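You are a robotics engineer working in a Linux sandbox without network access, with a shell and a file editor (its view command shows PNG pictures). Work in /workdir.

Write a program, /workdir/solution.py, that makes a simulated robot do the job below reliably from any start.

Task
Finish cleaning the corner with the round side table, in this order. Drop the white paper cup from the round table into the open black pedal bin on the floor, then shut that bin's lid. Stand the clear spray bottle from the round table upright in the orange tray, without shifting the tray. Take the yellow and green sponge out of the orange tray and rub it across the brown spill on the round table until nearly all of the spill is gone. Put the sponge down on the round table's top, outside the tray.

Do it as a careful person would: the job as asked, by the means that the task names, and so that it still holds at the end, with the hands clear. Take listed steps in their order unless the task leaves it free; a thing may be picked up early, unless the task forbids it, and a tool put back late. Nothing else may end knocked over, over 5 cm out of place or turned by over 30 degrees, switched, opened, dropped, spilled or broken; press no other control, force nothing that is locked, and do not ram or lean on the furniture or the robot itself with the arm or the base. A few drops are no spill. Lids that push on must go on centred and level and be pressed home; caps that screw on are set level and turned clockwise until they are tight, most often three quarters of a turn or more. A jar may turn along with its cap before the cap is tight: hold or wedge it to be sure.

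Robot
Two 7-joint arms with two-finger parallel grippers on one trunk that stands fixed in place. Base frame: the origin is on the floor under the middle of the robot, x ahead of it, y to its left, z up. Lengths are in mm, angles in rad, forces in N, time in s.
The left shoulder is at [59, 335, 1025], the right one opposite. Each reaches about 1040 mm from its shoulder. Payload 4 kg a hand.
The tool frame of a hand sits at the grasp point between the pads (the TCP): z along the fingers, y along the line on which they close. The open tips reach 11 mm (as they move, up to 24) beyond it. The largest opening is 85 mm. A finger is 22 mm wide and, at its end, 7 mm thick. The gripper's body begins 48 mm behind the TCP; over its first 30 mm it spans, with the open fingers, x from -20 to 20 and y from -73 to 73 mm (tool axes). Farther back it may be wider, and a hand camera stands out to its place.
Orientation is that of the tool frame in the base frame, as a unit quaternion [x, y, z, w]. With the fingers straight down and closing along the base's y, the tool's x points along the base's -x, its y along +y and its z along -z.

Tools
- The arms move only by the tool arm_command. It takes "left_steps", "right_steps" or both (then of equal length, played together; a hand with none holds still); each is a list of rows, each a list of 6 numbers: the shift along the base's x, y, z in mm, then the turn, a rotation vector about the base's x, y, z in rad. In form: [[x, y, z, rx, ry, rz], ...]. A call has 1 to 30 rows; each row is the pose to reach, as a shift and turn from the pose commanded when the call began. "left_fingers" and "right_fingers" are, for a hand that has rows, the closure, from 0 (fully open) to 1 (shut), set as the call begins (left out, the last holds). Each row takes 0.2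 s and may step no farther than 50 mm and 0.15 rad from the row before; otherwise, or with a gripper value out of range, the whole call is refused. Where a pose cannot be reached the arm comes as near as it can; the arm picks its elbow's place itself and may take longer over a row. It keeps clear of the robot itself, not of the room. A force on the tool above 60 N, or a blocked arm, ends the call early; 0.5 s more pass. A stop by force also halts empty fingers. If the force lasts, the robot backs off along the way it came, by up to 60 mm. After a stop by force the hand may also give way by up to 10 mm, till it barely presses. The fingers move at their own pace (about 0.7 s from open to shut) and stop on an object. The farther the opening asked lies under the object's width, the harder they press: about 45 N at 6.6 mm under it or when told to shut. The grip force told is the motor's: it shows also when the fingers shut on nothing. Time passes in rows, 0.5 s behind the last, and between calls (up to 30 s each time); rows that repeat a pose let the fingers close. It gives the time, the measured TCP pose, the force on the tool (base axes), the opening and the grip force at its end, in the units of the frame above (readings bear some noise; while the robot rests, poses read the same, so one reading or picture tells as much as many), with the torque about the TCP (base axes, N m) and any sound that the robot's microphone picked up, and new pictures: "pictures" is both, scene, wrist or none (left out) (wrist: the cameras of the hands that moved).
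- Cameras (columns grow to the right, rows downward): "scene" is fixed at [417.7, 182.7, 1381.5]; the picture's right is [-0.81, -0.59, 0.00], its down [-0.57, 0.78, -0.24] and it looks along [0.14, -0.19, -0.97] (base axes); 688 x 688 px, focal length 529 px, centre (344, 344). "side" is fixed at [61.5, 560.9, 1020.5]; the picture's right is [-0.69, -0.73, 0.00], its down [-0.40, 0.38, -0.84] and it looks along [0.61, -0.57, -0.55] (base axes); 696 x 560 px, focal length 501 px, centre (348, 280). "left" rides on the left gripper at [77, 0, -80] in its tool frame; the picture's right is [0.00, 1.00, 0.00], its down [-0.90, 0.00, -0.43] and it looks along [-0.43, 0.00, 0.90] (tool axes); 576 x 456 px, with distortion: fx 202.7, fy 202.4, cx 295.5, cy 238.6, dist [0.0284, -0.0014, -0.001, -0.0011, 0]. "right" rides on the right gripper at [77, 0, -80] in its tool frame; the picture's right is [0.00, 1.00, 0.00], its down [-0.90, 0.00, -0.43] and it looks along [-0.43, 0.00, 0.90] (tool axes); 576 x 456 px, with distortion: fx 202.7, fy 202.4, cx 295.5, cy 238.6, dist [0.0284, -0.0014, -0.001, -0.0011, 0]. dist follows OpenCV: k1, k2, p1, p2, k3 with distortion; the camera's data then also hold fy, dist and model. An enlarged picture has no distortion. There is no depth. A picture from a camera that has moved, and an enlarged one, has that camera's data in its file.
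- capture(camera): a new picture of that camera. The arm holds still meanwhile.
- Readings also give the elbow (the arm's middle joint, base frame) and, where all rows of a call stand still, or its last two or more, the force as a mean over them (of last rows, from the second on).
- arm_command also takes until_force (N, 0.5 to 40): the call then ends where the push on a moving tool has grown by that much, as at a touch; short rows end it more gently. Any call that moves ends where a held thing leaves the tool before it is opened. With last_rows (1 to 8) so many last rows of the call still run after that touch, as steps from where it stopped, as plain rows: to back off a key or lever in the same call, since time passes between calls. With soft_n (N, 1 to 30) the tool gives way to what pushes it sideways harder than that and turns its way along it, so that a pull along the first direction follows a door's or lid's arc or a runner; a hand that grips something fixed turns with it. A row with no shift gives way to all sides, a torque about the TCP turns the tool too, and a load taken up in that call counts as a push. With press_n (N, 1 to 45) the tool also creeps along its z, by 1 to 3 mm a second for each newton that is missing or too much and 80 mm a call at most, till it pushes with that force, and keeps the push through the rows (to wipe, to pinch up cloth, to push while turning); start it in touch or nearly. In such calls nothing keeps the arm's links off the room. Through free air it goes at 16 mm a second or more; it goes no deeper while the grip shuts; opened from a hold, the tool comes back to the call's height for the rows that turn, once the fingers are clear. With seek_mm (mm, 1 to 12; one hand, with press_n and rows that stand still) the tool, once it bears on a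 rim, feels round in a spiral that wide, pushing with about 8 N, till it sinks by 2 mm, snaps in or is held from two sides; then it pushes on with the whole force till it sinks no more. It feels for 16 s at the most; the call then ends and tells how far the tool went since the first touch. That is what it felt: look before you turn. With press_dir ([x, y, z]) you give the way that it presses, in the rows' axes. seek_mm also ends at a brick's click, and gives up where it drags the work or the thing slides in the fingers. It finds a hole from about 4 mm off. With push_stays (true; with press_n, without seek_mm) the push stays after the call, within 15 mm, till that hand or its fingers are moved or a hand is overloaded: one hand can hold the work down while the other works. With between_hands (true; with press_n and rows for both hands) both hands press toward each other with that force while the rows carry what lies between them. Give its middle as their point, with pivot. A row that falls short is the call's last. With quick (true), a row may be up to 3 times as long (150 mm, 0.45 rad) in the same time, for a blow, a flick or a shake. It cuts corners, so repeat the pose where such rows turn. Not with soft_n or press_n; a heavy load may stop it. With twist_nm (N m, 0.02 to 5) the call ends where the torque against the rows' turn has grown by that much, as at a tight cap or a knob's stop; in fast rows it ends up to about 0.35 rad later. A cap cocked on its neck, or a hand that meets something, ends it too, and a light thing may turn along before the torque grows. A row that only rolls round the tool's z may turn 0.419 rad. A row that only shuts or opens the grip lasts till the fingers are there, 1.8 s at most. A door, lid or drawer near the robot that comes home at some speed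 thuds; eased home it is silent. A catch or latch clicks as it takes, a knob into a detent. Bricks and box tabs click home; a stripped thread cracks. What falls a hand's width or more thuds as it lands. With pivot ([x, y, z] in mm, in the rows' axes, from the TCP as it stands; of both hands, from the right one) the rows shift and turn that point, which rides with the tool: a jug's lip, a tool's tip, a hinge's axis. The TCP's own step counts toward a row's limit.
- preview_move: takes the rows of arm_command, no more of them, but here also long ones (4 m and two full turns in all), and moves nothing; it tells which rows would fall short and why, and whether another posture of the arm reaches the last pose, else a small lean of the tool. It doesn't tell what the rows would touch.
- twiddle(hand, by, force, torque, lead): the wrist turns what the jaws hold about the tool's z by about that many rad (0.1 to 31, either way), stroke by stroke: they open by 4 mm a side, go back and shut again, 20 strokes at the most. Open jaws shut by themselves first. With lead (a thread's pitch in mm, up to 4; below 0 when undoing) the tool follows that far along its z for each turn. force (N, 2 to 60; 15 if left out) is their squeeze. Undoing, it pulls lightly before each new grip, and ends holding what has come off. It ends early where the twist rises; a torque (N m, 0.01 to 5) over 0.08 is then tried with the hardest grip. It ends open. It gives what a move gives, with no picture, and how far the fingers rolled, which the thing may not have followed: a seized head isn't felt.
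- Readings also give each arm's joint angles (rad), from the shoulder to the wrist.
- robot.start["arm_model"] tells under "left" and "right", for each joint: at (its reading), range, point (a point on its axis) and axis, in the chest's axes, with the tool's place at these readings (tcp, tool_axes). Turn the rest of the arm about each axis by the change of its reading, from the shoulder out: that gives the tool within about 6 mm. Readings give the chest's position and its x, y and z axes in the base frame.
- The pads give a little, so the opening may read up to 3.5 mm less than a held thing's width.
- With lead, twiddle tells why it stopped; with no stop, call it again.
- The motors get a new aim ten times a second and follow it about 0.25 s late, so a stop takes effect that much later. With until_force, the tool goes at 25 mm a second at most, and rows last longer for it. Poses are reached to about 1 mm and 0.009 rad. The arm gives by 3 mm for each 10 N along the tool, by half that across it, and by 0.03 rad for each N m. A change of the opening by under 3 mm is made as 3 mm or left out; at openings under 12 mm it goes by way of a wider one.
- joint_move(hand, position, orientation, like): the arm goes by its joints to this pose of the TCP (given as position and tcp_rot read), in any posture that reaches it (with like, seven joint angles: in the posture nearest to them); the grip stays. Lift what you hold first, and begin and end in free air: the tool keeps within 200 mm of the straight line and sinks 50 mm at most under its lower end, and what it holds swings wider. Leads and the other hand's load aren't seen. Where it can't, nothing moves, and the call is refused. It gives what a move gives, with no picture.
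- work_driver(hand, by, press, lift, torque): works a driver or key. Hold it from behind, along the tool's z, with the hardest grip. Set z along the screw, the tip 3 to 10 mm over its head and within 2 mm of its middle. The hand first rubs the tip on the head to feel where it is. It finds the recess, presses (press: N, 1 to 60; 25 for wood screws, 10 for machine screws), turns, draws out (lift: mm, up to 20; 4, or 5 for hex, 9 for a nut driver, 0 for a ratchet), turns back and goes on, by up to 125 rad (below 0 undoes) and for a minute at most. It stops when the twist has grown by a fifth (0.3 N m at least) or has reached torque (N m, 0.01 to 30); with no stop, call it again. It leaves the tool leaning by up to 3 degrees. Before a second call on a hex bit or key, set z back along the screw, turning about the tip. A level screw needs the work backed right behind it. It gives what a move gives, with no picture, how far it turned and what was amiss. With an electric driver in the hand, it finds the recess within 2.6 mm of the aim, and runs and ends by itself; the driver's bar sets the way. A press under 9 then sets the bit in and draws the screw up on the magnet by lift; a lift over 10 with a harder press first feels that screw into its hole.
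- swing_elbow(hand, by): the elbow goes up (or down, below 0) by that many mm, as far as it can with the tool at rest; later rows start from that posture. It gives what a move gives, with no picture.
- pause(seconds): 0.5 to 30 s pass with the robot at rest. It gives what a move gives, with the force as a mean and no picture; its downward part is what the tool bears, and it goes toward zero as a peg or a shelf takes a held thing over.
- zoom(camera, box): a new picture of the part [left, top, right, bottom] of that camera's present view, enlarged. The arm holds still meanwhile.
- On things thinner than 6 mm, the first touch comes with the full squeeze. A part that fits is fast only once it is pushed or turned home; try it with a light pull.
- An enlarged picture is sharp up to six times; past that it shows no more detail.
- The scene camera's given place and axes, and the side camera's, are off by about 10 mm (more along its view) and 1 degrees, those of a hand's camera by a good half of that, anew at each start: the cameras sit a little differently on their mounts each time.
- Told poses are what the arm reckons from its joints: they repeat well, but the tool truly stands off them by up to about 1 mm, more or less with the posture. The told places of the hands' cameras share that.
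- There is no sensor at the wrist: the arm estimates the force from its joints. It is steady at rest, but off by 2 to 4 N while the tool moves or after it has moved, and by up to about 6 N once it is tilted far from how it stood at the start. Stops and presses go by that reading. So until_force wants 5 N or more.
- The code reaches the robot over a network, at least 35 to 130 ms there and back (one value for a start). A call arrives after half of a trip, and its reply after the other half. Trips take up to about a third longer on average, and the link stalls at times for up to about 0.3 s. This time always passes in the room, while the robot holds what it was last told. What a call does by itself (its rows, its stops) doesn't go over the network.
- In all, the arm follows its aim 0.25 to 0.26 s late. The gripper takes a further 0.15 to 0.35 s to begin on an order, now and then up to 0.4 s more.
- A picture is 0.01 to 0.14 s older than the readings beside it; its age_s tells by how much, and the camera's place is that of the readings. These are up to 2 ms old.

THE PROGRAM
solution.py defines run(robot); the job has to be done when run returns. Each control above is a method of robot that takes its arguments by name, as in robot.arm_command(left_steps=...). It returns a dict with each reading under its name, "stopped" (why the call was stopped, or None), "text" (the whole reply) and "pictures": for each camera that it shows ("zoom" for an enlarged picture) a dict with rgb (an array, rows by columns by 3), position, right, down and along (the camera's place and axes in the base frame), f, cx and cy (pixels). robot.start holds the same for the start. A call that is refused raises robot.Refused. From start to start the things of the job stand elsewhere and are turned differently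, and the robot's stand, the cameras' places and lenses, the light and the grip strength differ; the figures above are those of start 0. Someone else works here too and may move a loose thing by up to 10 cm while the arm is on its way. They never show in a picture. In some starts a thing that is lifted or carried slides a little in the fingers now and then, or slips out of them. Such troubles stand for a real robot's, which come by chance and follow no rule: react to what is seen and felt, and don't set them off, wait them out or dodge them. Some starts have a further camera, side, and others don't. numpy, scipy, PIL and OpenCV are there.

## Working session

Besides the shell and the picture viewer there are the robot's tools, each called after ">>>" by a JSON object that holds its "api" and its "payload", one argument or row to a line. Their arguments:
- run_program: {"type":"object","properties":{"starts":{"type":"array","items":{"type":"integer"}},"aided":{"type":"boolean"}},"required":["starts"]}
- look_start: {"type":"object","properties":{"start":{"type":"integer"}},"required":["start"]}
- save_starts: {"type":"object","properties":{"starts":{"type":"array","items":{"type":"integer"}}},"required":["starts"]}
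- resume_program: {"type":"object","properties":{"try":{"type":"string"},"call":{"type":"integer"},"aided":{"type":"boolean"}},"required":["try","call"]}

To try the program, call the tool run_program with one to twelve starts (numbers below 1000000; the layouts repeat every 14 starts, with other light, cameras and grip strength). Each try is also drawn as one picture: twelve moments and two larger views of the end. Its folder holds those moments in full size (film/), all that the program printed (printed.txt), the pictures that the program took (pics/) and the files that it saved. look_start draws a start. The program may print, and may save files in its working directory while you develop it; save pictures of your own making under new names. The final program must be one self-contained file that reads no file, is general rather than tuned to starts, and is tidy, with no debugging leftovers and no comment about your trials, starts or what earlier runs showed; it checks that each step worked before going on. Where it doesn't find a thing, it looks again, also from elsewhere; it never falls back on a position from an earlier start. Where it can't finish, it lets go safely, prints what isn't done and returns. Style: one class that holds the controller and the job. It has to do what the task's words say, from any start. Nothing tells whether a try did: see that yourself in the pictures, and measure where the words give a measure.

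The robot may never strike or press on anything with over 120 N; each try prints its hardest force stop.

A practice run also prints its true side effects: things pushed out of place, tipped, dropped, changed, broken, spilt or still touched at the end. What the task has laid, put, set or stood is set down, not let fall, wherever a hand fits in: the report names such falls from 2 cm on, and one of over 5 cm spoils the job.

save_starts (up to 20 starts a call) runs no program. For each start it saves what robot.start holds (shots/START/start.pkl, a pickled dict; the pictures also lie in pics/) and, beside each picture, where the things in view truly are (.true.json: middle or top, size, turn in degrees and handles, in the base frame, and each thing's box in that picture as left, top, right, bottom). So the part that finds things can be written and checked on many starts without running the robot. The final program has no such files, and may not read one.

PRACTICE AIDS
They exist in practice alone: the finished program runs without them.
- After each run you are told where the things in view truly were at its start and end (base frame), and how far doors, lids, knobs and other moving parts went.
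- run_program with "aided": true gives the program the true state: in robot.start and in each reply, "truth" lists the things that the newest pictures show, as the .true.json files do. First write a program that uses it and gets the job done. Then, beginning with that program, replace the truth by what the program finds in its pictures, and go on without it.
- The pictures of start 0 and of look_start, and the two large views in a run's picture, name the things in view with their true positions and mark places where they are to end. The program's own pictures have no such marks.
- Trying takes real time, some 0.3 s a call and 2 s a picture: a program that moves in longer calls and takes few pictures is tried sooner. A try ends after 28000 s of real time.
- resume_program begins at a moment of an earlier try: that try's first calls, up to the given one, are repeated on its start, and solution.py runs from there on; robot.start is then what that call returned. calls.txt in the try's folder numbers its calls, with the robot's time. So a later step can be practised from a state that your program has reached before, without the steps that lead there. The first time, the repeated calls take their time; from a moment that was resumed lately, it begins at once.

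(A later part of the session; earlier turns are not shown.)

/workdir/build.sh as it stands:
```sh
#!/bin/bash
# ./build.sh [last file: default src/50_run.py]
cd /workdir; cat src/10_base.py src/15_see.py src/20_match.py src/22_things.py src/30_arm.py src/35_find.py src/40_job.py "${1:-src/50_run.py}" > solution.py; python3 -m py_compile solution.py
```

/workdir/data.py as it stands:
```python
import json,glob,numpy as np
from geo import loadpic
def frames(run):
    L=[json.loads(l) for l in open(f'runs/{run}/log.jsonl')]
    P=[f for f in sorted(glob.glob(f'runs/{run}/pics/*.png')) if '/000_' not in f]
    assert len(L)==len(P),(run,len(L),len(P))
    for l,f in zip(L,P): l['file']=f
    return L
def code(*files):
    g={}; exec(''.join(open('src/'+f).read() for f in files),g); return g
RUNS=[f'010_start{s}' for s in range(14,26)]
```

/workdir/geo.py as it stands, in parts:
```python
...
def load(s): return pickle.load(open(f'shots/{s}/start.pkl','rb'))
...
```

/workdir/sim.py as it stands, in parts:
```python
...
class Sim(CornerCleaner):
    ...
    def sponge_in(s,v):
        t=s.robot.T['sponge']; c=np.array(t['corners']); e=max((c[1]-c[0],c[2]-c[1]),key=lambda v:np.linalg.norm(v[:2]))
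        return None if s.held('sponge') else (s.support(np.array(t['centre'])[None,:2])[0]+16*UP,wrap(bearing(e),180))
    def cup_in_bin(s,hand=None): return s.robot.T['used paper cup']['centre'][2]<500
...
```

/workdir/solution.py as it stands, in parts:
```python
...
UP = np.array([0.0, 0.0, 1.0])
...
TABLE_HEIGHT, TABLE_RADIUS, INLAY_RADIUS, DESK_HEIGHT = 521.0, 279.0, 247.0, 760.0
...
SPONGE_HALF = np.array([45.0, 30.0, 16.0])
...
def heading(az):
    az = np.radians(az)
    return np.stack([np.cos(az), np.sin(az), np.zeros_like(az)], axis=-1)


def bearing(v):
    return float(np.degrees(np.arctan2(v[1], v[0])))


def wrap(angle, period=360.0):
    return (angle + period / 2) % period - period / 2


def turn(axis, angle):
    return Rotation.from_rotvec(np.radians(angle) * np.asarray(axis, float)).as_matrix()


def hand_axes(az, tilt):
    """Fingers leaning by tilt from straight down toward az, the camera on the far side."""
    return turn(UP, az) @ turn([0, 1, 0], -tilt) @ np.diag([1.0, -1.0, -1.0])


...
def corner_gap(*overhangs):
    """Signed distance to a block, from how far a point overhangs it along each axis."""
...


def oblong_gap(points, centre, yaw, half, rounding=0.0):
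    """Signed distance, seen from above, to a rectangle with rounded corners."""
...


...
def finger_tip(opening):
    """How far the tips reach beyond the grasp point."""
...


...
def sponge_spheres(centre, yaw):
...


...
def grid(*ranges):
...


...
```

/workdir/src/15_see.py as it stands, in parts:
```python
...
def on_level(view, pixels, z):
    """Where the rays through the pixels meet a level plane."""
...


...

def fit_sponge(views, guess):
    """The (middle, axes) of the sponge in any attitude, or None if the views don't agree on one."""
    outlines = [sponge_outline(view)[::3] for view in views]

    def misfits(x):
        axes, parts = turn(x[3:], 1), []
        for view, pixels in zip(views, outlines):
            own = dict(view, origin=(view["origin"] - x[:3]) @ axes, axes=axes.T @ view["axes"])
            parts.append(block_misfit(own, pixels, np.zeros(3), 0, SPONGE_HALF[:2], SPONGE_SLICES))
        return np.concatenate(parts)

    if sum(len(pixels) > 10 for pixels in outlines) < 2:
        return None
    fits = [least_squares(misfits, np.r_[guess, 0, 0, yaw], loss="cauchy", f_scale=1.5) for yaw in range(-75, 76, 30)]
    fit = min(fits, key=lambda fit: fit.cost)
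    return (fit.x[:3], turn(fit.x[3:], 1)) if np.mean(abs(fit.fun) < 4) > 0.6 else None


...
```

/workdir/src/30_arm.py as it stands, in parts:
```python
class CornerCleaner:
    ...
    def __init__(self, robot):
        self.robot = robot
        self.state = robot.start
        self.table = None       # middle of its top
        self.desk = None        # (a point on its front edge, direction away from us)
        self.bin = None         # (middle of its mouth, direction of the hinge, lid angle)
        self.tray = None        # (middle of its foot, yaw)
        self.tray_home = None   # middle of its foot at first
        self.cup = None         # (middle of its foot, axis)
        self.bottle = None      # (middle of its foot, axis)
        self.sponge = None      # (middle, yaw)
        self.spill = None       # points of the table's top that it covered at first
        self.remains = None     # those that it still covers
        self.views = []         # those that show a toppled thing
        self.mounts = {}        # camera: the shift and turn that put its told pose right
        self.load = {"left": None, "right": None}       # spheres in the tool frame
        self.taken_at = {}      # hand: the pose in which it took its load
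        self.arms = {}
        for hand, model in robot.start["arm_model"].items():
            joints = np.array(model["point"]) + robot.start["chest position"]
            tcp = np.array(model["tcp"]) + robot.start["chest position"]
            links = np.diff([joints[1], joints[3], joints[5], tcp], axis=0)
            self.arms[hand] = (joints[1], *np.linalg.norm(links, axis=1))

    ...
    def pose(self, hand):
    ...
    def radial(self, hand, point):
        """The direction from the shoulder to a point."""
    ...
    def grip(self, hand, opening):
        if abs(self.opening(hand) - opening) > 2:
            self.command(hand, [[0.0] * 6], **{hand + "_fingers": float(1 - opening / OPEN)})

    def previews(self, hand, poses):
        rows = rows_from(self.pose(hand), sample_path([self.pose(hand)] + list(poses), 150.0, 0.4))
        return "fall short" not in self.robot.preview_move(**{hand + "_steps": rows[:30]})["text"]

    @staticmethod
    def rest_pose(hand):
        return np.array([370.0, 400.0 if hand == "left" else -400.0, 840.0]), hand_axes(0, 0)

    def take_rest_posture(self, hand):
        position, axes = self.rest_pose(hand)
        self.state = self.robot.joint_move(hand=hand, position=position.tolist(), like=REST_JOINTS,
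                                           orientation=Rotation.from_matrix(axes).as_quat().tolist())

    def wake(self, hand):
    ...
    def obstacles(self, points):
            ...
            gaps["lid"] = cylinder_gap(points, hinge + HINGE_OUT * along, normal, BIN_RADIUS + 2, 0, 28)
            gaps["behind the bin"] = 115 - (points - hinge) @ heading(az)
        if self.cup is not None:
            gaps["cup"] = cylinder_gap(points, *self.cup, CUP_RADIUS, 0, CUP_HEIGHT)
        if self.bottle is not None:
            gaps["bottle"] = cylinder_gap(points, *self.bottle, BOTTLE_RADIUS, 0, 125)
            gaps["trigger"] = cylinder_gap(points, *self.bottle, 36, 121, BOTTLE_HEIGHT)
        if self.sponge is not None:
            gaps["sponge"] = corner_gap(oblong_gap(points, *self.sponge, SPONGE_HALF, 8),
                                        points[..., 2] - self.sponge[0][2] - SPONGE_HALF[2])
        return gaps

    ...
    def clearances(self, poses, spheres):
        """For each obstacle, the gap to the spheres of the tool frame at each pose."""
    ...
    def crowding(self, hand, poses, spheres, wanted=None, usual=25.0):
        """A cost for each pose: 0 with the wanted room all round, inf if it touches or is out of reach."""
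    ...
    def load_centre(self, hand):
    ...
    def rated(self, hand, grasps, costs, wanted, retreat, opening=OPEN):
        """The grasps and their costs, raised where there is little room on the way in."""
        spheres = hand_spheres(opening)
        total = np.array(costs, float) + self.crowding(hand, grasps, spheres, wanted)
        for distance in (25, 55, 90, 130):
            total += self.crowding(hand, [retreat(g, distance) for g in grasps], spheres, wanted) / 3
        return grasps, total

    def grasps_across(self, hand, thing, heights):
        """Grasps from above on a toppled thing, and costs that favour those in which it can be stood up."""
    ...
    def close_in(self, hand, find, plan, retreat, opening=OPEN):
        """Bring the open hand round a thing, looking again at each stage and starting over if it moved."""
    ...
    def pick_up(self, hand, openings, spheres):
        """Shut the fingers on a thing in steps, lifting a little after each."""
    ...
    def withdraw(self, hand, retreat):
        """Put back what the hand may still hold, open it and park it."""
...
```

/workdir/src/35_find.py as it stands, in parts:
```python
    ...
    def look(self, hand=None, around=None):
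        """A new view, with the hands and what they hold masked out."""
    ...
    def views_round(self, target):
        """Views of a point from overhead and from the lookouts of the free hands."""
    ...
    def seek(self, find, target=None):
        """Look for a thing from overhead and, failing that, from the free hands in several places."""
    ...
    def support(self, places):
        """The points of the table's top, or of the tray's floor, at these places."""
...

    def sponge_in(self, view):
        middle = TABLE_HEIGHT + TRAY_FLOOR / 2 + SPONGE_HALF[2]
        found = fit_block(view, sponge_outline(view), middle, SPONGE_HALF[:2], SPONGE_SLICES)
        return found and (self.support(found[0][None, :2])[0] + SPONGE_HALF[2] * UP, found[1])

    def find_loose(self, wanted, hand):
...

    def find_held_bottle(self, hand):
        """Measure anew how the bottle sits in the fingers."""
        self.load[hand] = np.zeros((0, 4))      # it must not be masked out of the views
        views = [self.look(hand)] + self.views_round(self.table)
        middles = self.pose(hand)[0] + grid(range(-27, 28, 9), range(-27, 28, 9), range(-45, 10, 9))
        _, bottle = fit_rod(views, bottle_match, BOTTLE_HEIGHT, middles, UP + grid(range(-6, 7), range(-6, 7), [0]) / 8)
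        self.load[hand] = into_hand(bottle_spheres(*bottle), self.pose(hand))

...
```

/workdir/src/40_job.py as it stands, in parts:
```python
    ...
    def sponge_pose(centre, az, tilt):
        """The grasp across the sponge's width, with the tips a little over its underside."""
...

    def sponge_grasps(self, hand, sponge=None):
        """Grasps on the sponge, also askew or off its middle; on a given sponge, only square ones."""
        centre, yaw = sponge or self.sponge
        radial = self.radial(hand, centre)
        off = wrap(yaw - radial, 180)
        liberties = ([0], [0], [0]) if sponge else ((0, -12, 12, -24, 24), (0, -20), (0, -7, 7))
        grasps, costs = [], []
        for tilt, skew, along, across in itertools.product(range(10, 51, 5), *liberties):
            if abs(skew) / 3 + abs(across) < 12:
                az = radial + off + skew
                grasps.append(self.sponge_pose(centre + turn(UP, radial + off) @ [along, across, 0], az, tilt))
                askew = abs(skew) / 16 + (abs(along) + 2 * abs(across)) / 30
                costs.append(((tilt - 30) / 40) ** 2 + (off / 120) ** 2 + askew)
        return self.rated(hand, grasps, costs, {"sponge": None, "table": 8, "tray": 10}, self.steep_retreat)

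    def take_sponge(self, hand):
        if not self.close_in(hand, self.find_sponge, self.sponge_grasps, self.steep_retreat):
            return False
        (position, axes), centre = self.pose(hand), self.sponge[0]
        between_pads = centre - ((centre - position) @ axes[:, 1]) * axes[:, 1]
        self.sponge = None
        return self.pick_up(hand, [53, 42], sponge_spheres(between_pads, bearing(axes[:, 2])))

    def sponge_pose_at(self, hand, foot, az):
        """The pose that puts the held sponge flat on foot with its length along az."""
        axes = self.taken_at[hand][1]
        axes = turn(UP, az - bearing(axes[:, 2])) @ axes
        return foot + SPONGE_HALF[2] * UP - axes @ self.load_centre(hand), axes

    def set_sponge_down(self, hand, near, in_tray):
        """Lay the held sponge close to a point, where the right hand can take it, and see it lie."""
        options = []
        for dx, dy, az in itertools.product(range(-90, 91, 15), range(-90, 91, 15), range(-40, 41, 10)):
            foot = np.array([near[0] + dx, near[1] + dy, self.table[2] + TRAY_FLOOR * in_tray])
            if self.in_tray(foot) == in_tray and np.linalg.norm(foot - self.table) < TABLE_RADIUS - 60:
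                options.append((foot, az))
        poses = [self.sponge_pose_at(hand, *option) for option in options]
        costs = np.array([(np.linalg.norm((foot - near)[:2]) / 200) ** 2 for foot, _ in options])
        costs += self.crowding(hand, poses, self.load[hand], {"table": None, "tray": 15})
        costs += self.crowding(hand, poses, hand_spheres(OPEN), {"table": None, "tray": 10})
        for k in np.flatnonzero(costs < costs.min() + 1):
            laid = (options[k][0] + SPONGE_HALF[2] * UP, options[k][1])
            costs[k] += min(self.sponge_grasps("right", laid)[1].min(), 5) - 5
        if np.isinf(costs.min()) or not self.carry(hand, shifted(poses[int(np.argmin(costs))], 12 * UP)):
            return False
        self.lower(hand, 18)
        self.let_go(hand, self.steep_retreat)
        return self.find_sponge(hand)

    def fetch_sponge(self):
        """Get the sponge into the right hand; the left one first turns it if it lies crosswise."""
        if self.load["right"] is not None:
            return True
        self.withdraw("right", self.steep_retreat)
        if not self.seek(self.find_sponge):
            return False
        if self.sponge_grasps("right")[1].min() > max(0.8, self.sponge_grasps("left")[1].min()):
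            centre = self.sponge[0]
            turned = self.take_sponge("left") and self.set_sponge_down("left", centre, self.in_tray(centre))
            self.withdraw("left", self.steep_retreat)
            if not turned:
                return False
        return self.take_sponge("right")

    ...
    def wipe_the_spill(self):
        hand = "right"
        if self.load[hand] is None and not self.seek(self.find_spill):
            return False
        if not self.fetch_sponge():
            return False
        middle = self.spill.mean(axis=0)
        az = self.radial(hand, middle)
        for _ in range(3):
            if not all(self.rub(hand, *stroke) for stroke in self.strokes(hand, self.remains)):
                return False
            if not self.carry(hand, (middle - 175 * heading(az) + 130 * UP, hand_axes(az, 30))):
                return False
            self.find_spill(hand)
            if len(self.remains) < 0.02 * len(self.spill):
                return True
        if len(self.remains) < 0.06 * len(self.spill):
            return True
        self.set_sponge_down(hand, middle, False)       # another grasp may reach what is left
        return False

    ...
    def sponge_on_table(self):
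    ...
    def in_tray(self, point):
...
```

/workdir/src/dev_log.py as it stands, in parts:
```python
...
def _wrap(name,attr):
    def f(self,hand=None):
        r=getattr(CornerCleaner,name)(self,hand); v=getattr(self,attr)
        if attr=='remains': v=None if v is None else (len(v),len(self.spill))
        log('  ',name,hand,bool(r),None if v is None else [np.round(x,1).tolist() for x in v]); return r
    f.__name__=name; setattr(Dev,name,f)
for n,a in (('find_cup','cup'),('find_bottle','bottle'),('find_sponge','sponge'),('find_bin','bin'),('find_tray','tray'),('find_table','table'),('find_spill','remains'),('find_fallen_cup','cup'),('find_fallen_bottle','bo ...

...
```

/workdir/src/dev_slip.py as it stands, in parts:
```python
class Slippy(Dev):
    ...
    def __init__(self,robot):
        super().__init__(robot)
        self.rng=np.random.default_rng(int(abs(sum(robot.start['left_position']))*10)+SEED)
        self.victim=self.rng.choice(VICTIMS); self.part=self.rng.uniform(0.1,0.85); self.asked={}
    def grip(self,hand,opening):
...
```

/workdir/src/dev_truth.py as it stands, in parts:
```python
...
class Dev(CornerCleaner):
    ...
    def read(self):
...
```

View /workdir/v/a.png

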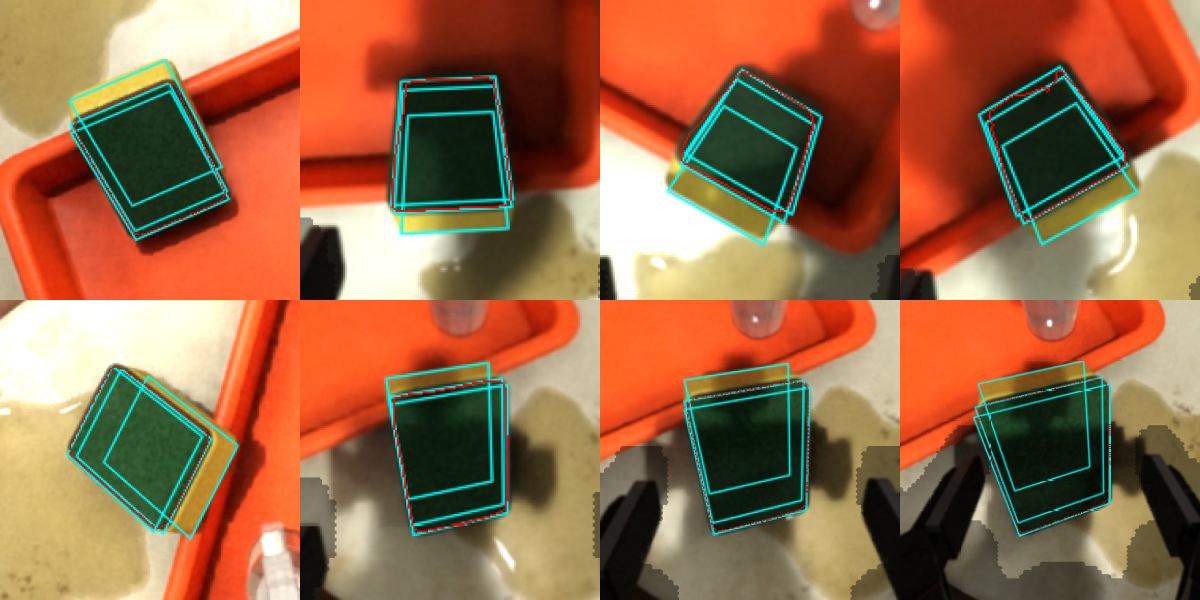

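```bash
cd /workdir && for r in 014 015 016 021 022 027; do for d in runs/${r}_*; do [ -f $d/dev.txt ] && echo "$(basename $d) $(grep 'find_spill right' $d/dev.txt | sed -E 's/.*\[([0-9]+), ([0-9]+)\]/\1\/\2/' | tr '\n' ' ')"; done; done | awk '{printf "%s | ", $0} NR%3==0{print ""}'; echo; grep -h -i -E "slip|left the|leaves" runs/01[4-6]_*/dev.txt runs/02[127]_*/dev.txt | sed -E 's/ \[[-0-9., ]{30,}\] F/ F/' | cut -c1-230 | head -20; cat an.py
```

```text
014_start28 0/1958  | 014_start30 0/1907  | 014_start36 0/1938  | 
014_start39 0/1925  | 015_start100 0/1927  | 015_start101 0/1980  | 
015_start102 0/1965  | 015_start103 0/1914  | 015_start104 9/1939  | 
015_start105 0/1915  | 015_start106 0/1907  | 015_start107 0/1969  | 
015_start108 0/2496  | 015_start109 0/1911  | 015_start110 0/1959  | 
015_start111 0/1929  | 016_start112 24/2442  | 016_start113 0/1837  | 
016_start114 0/1942  | 016_start115 0/1909  | 016_start116 0/1892  | 
016_start117 0/1907  | 016_start118 0/1888  | 016_start119 12/1957  | 
016_start120 0/1948  | 016_start121 0/1922  | 016_start122 0/1941  | 
016_start128 0/1982  | 021_start123 0/1926  | 021_start124  | 
021_start125 9/2349  | 021_start126 0/1946  | 021_start127 9/1962  | 
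021_start129 0/1961  | 021_start130 0/1858  | 021_start131 0/1948  | 
021_start132 0/1913  | 021_start142  | 021_start156 0/1903  | 
021_start170 0/1905  | 022_start133 0/1937  | 022_start134 0/1938  | 
022_start135 0/1782  | 022_start136 0/1691  | 022_start137 0/1932  | 
022_start138 0/1948  | 022_start139 0/1933  | 022_start140  | 
022_start141 0/1872  | 022_start143 0/1879  | 022_start184 0/2031  | 
022_start198 0/1960  | 027_start144 0/1927  | 027_start145 0/1917  | 
027_start146 0/1846  | 027_start147 0/1943  | 027_start148 0/1899  | 
027_start149 0/1914  | 027_start150 0/1958  | 027_start151 0/2643  | 
027_start152 0/1964  | 027_start153 0/1924  | 027_start154 0/1912  | 
027_start212 0/1946  | 
r 63.0 2 pick_up/bin_the_cup [ 772 -241  585] F [1.5, -1.5, 0.6] w 58.7 0.7 ['stopped in row 1 (right hand): the held thing left the tool; the commanded pose is now the measured one']
r 71.0 17 travel/travel/carry [479  56 523] F [1.9, -0.8, -0.6] w 58.7 0.8 ['stopped in row 11 (right hand): the held thing left the tool; the commanded pose is now the measured one']
TRAVEL FAILED right [501. 187. 397.] stopped in row 11 (right hand): the held thing left the tool; the commanded pose is now the measured one
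r 65.2 1 grip/pick_up/bin_the_cup [ 773 -243  578] F [-0.6, 0.6, -0.6] w 58.9 0.7 ['stopped in row 1 (right hand): the held thing left the tool; the commanded pose is now the measured one']
r 68.2 2 pick_up/bin_the_cup [ 772 -244  582] F [0.3, -0.2, -0.9] w 58.9 0.1 ['stopped in row 1 (right hand): the held thing left the tool; the commanded pose is now the measured one']
TRAVEL FAILED right [571. 260. 397.] stopped in row 1 (right hand): the held thing left the tool; the commanded pose is now the measured one
TRAVEL FAILED right [571. 260. 397.] stopped in row 1 (right hand): the held thing left the tool; the commanded pose is now the measured one
TRAVEL FAILED right [571. 260. 397.] stopped in row 1 (right hand): the held thing left the tool; the commanded pose is now the measured one
TRAVEL FAILED right [571. 260. 397.] stopped in row 1 (right hand): the held thing left the tool; the commanded pose is now the measured one
TRAVEL FAILED right [571. 260. 397.] stopped in row 1 (right hand): the held thing left the tool; the commanded pose is now the measured one
TRAVEL FAILED right [571. 260. 397.] stopped in row 1 (right hand): the held thing left the tool; the commanded pose is now the measured one
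TRAVEL FAILED right [571. 260. 397.] stopped in row 1 (right hand): the held thing left the tool; the commanded pose is now the measured one
TRAVEL FAILED right [571. 260. 397.] stopped in row 1 (right hand): the held thing left the tool; the commanded pose is now the measured one
r 58.4 1 grip/pick_up/bin_the_cup [655 -94 578] F [-0.6, 0.8, 1.3] w 59.0 5.6 ['stopped in row 1 (right hand): the held thing left the tool; the commanded pose is now the measured one']
r 64.3 2 pick_up/bin_the_cup [ 574 -166  583] F [0.6, -0.7, 1.8] w 59.1 0.9 ['stopped in row 1 (right hand): the held thing left the tool; the commanded pose is now the measured one']
r 66.8 2 pick_up/bin_the_cup [ 772 -246  583] F [-1.0, -0.2, -0.6] w 56.7 1.3 ['stopped in row 1 (right hand): the held thing left the tool; the commanded pose is now the measured one']
r 64.6 30 travel/travel/carry [ 775 -176  650] F [-2.4, -3.2, -0.4] w 0.0 0.1 ['stopped in row 5 (right hand): the held thing left the tool; the commanded pose is now the measured one']
TRAVEL FAILED right [546. 278. 416.] stopped in row 5 (right hand): the held thing left the tool; the commanded pose is now the measured one
"""anomalies of the runs with a prefix + sheet of spill before/after and end"""
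import sys,glob,re,json,numpy as np
from data import frames
from geo import loadpic
import tdet
ims=[]
for d in sorted(glob.glob(f'runs/{sys.argv[1]}_start*')):
    run=d.split('/')[1]; out=[]; last={}
    for l in open(d+'/dev.txt'):
        w=l.split()
        if l.startswith('STEP') and 'True' not in l: out.append('FAIL:'+w[1])
        elif l.startswith('TRAVEL') and 'held thing' not in l: out.append('travel:'+w[2]+(' force' if 'force' in l else ''))
        elif l.startswith('   '):
            if w[2]!='True': out.append('miss:'+w[0]+'/'+w[1])
            elif w[0]=='find_spill': out.append('spill'+''.join(w[3:]))
            elif w[0] in('find_cup','find_bottle','find_sponge','find_tray','find_bin'):
                p=np.array([float(x) for x in re.findall(r'-?\d+\.\d',l)[:2]])
                if w[0] in last and np.linalg.norm(p-last[w[0]])>12: out.append(f'MOVED:{w[0][5:]} {np.linalg.norm(p-last[w[0]]):.0f}')
                last[w[0]]=p
        elif l[0] in 'lr':
            if 'grip/let_go' in l: last={k:v for k,v in last.items() if k in('find_tray','find_bin')}
            if 'held thing left' in l: out.append(f'slip@{w[1]}(w{re.search(r" w ([0-9.]+ [0-9.]+)",l).group(1)})')
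            elif 'stopped' in l and not w[3].startswith('lower'): out.append(f'stop@{w[1]}:{w[3]}')
            if 'heard' in l and 'let_go/bin_the_cup' not in l and 'ease_lid' not in l: out.append(f'heard@{w[1]}:{w[3]}')
            if re.search('fall short|fell short|could not',l): out.append(f'short@{w[1]}:{w[3]}')
            F=np.array(eval(re.search(r' F (\[.*?\])',l).group(1)))
            if np.linalg.norm(F)>14: out.append(f'F{np.linalg.norm(F):.0f}@{w[1]}:{w[3].split("/")[0]}')
    print(run[4:],'; '.join(out))
    try:
        F=frames(run); L=[l for l in F if l['who'][0]=='find_spill']
        for l in (L[0],L[-1],F[-1]): ims.append(loadpic(l['file'])['rgb'][:456 if l['cam']!='scene' else None])
    except Exception as e: print('  no sheet',e)
tdet.sheet(ims,9 if len(ims)>12 else 6,210 if len(ims)>12 else 310)
```

```bash
cd /workdir && for d in runs/01[4-6]_* runs/02[127]_*; do [ -f $d/dev.txt ] && grep -E "held thing" $d/dev.txt | grep -v TRAVEL | awk -v n=$(basename $d) '{printf "%s %s %s %s %s %s %s", n,$1,$2,$4,$5,$6,$7; for(i=1;i<=NF;i++) if($i=="w") printf " w %s %s", $(i+1),$(i+2); print ""}'; done | grep -v "w 5[6-9]"
```

```text
021_start142 r 64.6 travel/travel/carry [ 775 -176 w 0.0 0.1
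```

```bash
cd /workdir && python3 - <<'EOF'
def sub(f,a,b,n=1):
    s=open(f).read(); assert s.count(a)==n,(f,a,s.count(a)); open(f,'w').write(s.replace(a,b))
f='src/30_arm.py'
sub(f,"self.sponge = None      # (middle, yaw)","self.sponge = None      # (middle, axes along its length, width and height)")
sub(f,'''            gaps["sponge"] = corner_gap(oblong_gap(points, *self.sponge, SPONGE_HALF, 8),
                                        points[..., 2] - self.sponge[0][2] - SPONGE_HALF[2])
''','''            own = (points - self.sponge[0]) @ self.sponge[1]
            gaps["sponge"] = corner_gap(oblong_gap(own, np.zeros(3), 0, SPONGE_HALF, 8), own[..., 2] - SPONGE_HALF[2])
''')
sub(f,'''        """The grasps and their costs, raised where there is little room on the way in."""
''','''        """The grasps and their costs, raised where there is little room on the way in or the tray would be caught."""
''')
sub(f,'''            total += self.crowding(hand, [retreat(g, distance) for g in grasps], spheres, wanted) / 3
        return grasps, total
''','''            total += self.crowding(hand, [retreat(g, distance) for g in grasps], spheres, wanted) / 3
        between_tips = grid([0], np.linspace(-opening, opening, 9) / 2, [finger_tip(opening / 2) - 6], [3])
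        return grasps, np.where(self.clearances(grasps, between_tips)["tray"] > 0, total, np.inf)
''')
f='src/35_find.py'
sub(f,'''        return found and (self.support(found[0][None, :2])[0] + SPONGE_HALF[2] * UP, found[1])
''','''        return found and self.flat_sponge(*found)
''')
sub(f,'''    def sponge_in(self, view):
''','''    def flat_sponge(self, place, yaw):
        return self.support(place[None, :2])[0] + SPONGE_HALF[2] * UP, turn(UP, yaw)

    def sponge_lies_flat(self):
        return self.sponge is not None and self.sponge[1][2, 2] > 0.999

    def sponge_in(self, view):
''')
sub(f,'''    def find_held_bottle(self, hand):
''','''    def find_fallen_sponge(self, hand=None):
        """The sponge may have come to lean on the tray."""
        self.views = self.views + [self.look(hand)] if hand else self.views_round(self.table)
        found = fit_sponge(self.views)
        if found is not None:
            self.sponge = self.flat_sponge(found[0], bearing(found[1][:, 0])) if found[1][2, 2] > 0.985 else found
        return found is not None

    def find_held_bottle(self, hand):
''')
f='src/15_see.py'
sub(f,"def fit_sponge(views, guess):","def fit_sponge(views):")
sub(f,'''    if sum(len(pixels) > 10 for pixels in outlines) < 2:
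        return None
    fits''','''    if sum(len(pixels) > 10 for pixels in outlines) < 2:
        return None
    guess = np.median(np.vstack([on_level(*sight, TABLE_HEIGHT + 35) for sight in zip(views, outlines)]), axis=0)
    fits''')
f='src/40_job.py'
s=open(f).read()
a=s.index('    @staticmethod\n    def sponge_pose(centre'); b=s.index('    def set_sponge_down')
s=s[:a]+'''    def sponge_grasps(self, hand, sponge=None):
        """Grasps across the sponge's width, also askew or off its middle; on a given sponge, only square ones."""
        centre, axes = sponge or self.sponge
        off = wrap(bearing(axes[:, 0]) - self.radial(hand, centre))
        axes = axes if abs(off) < 90 else axes @ turn(UP, 180)
        tilts = range(10, 51, 5) if sponge or self.sponge_lies_flat() else range(0, 91, 10)
        liberties = ([0], [0], [0]) if sponge else ((0, -12, 12, -24, 24), (0, -20), (0, -7, 7))
        grasps, costs = [], []
        for tilt, skew, along, across in itertools.product(tilts, *liberties):
            if abs(skew) / 3 + abs(across) < 12:
                t = np.radians(tilt)
                height = finger_tip(44) * np.cos(t) + 11 * np.sin(t) + 10 - SPONGE_HALF[2]      # tips over the underside
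                point = np.array([along, across, height]) - 8 * np.sin(t) * heading(skew)
                grasps.append((centre + axes @ point, axes @ hand_axes(skew, tilt)))
                askew = abs(skew) / 16 + (abs(along) + 2 * abs(across)) / 30
                costs.append(((tilt - 30) / 40) ** 2 + (wrap(off, 180) / 120) ** 2 + askew)
        return self.rated(hand, grasps, costs, {"sponge": None, "table": 8, "tray": 10}, self.steep_retreat)

    def take_sponge(self, hand):
        find = self.find_sponge if self.sponge_lies_flat() else self.find_fallen_sponge
        if not self.close_in(hand, find, self.sponge_grasps, self.steep_retreat):
            return False
        (position, axes), centre, top = self.pose(hand), self.sponge[0], self.sponge[1][:, 2]
        across, self.sponge = -axes[:, 1], None
        between_pads = centre - ((centre - position) @ across) * across
        return self.pick_up(hand, [53, 42], sponge_spheres(between_pads, np.c_[np.cross(across, top), across, top]))

    def sponge_pose_at(self, hand, foot, az):
        """The pose that puts the held sponge on foot with its length along az, as flat as the grasp allows."""
        x, _, z, _ = self.load[hand][1] - self.load[hand][0]
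        axes = hand_axes(az, np.clip(np.degrees(np.arctan2(x, -z)), 5, 55))
        lowest = (self.load[hand][:, :3] @ axes[2] - self.load[hand][:, 3]).min()
        return foot - np.r_[axes[:2] @ self.load_centre(hand), lowest], axes

'''+s[b:]
open(f,'w').write(s)
sub(f,'''            laid = (options[k][0] + SPONGE_HALF[2] * UP, options[k][1])
            costs[k] += min(self.sponge_grasps("right", laid)[1].min(), 5) - 5
''','''            costs[k] += min(self.sponge_grasps("right", self.flat_sponge(*options[k]))[1].min(), 5) - 5
''')
sub(f,'''        """Get the sponge into the right hand; the left one first turns it if it lies crosswise."""''',
'''        """Get the sponge into the right hand; if it lies crosswise or leans, it is first laid anew."""''')
sub(f,'''        if not self.seek(self.find_sponge):
            return False
        if self.sponge_grasps("right")[1].min() > max(0.8, self.sponge_grasps("left")[1].min()):
            centre = self.sponge[0]
            turned = self.take_sponge("left") and self.set_sponge_down("left", centre, self.in_tray(centre))
            self.withdraw("left", self.steep_retreat)
            if not turned:
                return False
''','''        if not (self.sponge_lies_flat() and self.seek(self.find_sponge) or self.find_fallen_sponge()):
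            return False
        costs = {hand: self.sponge_grasps(hand)[1].min() for hand in self.arms}
        if costs["right"] > max(0.8, costs["left"]) or not self.sponge_lies_flat():
            hand, centre = min(costs, key=costs.get), self.sponge[0]
            laid = self.take_sponge(hand) and self.set_sponge_down(hand, centre, self.in_tray(centre))
            self.withdraw(hand, self.steep_retreat)
            if not laid:
                return False
''')
sub(f,'''        hand = "right"
        if self.load[hand] is None and not (self.seek(self.find_sponge) and self.sponge_on_table()):
            self.fetch_sponge()
        if self.load[hand] is not None:
            self.set_sponge_down(hand, self.table if self.spill is None else self.spill.mean(axis=0), False)
        self.withdraw(hand, self.steep_retreat)
        return self.seek(self.find_sponge) and self.sponge_on_table()
''','''        """A sponge that has slipped out of the fingers is taken up again and set down properly."""
        hand, near = "right", self.table if self.spill is None else self.spill.mean(axis=0)
        laid = self.fetch_sponge() and self.set_sponge_down(hand, near, False)
        self.withdraw(hand, self.steep_retreat)
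        return laid and self.seek(self.find_sponge) and self.sponge_on_table()
''')
sub('sim.py',"(s.support(np.array(t['centre'])[None,:2])[0]+16*UP,wrap(bearing(e),180))","s.flat_sponge(np.array(t['centre']),wrap(bearing(e),180))")
sub('src/dev_log.py',"('find_fallen_bottle','bottle'),","('find_fallen_bottle','bottle'),('find_fallen_sponge','sponge'),")
sub('src/dev_log.py',"[np.round(x,1).tolist() for x in v])","[np.round(x,1).tolist() if np.ndim(x)<2 else [round(bearing(x[:,0])),x[:,2].round(2).tolist()] for x in v])")
EOF
./build.sh && awk 'length>120' solution.py; cat t16.py; time python3 t19.py
```

```text
                height = finger_tip(44) * np.cos(t) + 11 * np.sin(t) + 10 - SPONGE_HALF[2]      # tips over the underside
from sim import *
import sys
from multiprocessing import Pool
def one(a):
    st,name,d,steps=a; c=Sim(st)
    if name and not legal(c,name,d[0]*U+d[1]*V): return None
    c=Sim(st,{name:d[0]*U+d[1]*V} if name else {}); t=time.time(); pos=c.room(getattr(c,name or 'cup')[0]); res=''
    if steps[0]!='bin_the_cup': c.robot.T['used paper cup']['centre']=[500,200,50]; c.cup=None; c.robot.T['floor bin lid']['now']=0.; c.place_bin(None)
    for s in steps:
        n=0
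        while n<3 and not getattr(c,s)(): n+=1
        res+=str(n) if n<3 else 'X'
        if n==3: break
    from collections import Counter
    return st,name,pos,res,c.room(c.bottle[0]) if c.bottle else None,dict(Counter(c.log)),round(time.time()-t)
def go(cases,quiet=False):
    n=0
    with Pool(2) as P:
        for r in P.imap(one,cases):
            if r:
                n+=1
                if not quiet or r[5] or r[3].strip('0'): print(*r,flush=True)
    print(n,'cases')
if __name__=='__main__':
    go([(2,'cup',(a,b),['bin_the_cup']) for a in range(-60,101,30) for b in range(-90,91,30) if np.hypot(a,b)<=100])
0 None (-195, -134) 00000 (-21, 115) {} 7
1 None (-178, -143) 00000 (-21, 115) {} 7
2 None (25, -132) 00000 (-22, 115) {} 7
3 None (-196, -120) 00000 (-22, 115) {} 7
4 None (-213, -112) 00000 (-22, 115) {} 7
5 None (-197, -129) 00000 (-21, 115) {} 7
6 None (-180, -128) 00000 (-21, 115) {} 8
7 None (-190, -127) 00000 (-21, 115) {} 7
8 None (-192, -132) 00000 (-22, 115) {} 7
9 None (-173, -170) 00000 (-21, 115) {} 7
10 None (-173, -148) 00000 (-21, 115) {} 7
11 None (-197, -129) 00000 (-21, 115) {} 7
12 None (-195, -126) 00000 (-21, 115) {} 7
13 None (-213, -112) 00000 (-22, 115) {} 7
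14 cases
real	0m50.855s
user	1m39.464s
sys	0m0.295s
```

```bash
cd /workdir && python3 - <<'EOF'
def sub(f,a,b,n=1):
    s=open(f).read(); assert s.count(a)==n,(f,a,s.count(a)); open(f,'w').write(s.replace(a,b))
sub('src/40_job.py',"SPONGE_HALF[2]      # tips over the underside","SPONGE_HALF[2]     # tips clear of the table")
sub('src/dev_slip.py',"self.part=self.rng.uniform(0.1,0.85)","self.part=self.rng.uniform(0.1,0.85); self.victim='rub'; self.part=self.part if 0.4<self.part<0.66 else self.rng.uniform(0.35,0.55)")
EOF
sed -i 's/     # tips clear of the table//' src/40_job.py
cat src/dev_log.py src/dev_slip.py > src/dev_both.py && ./build.sh src/dev_both.py && awk 'length>120' src/[1-5]*.py
```

```text
(no output)
```

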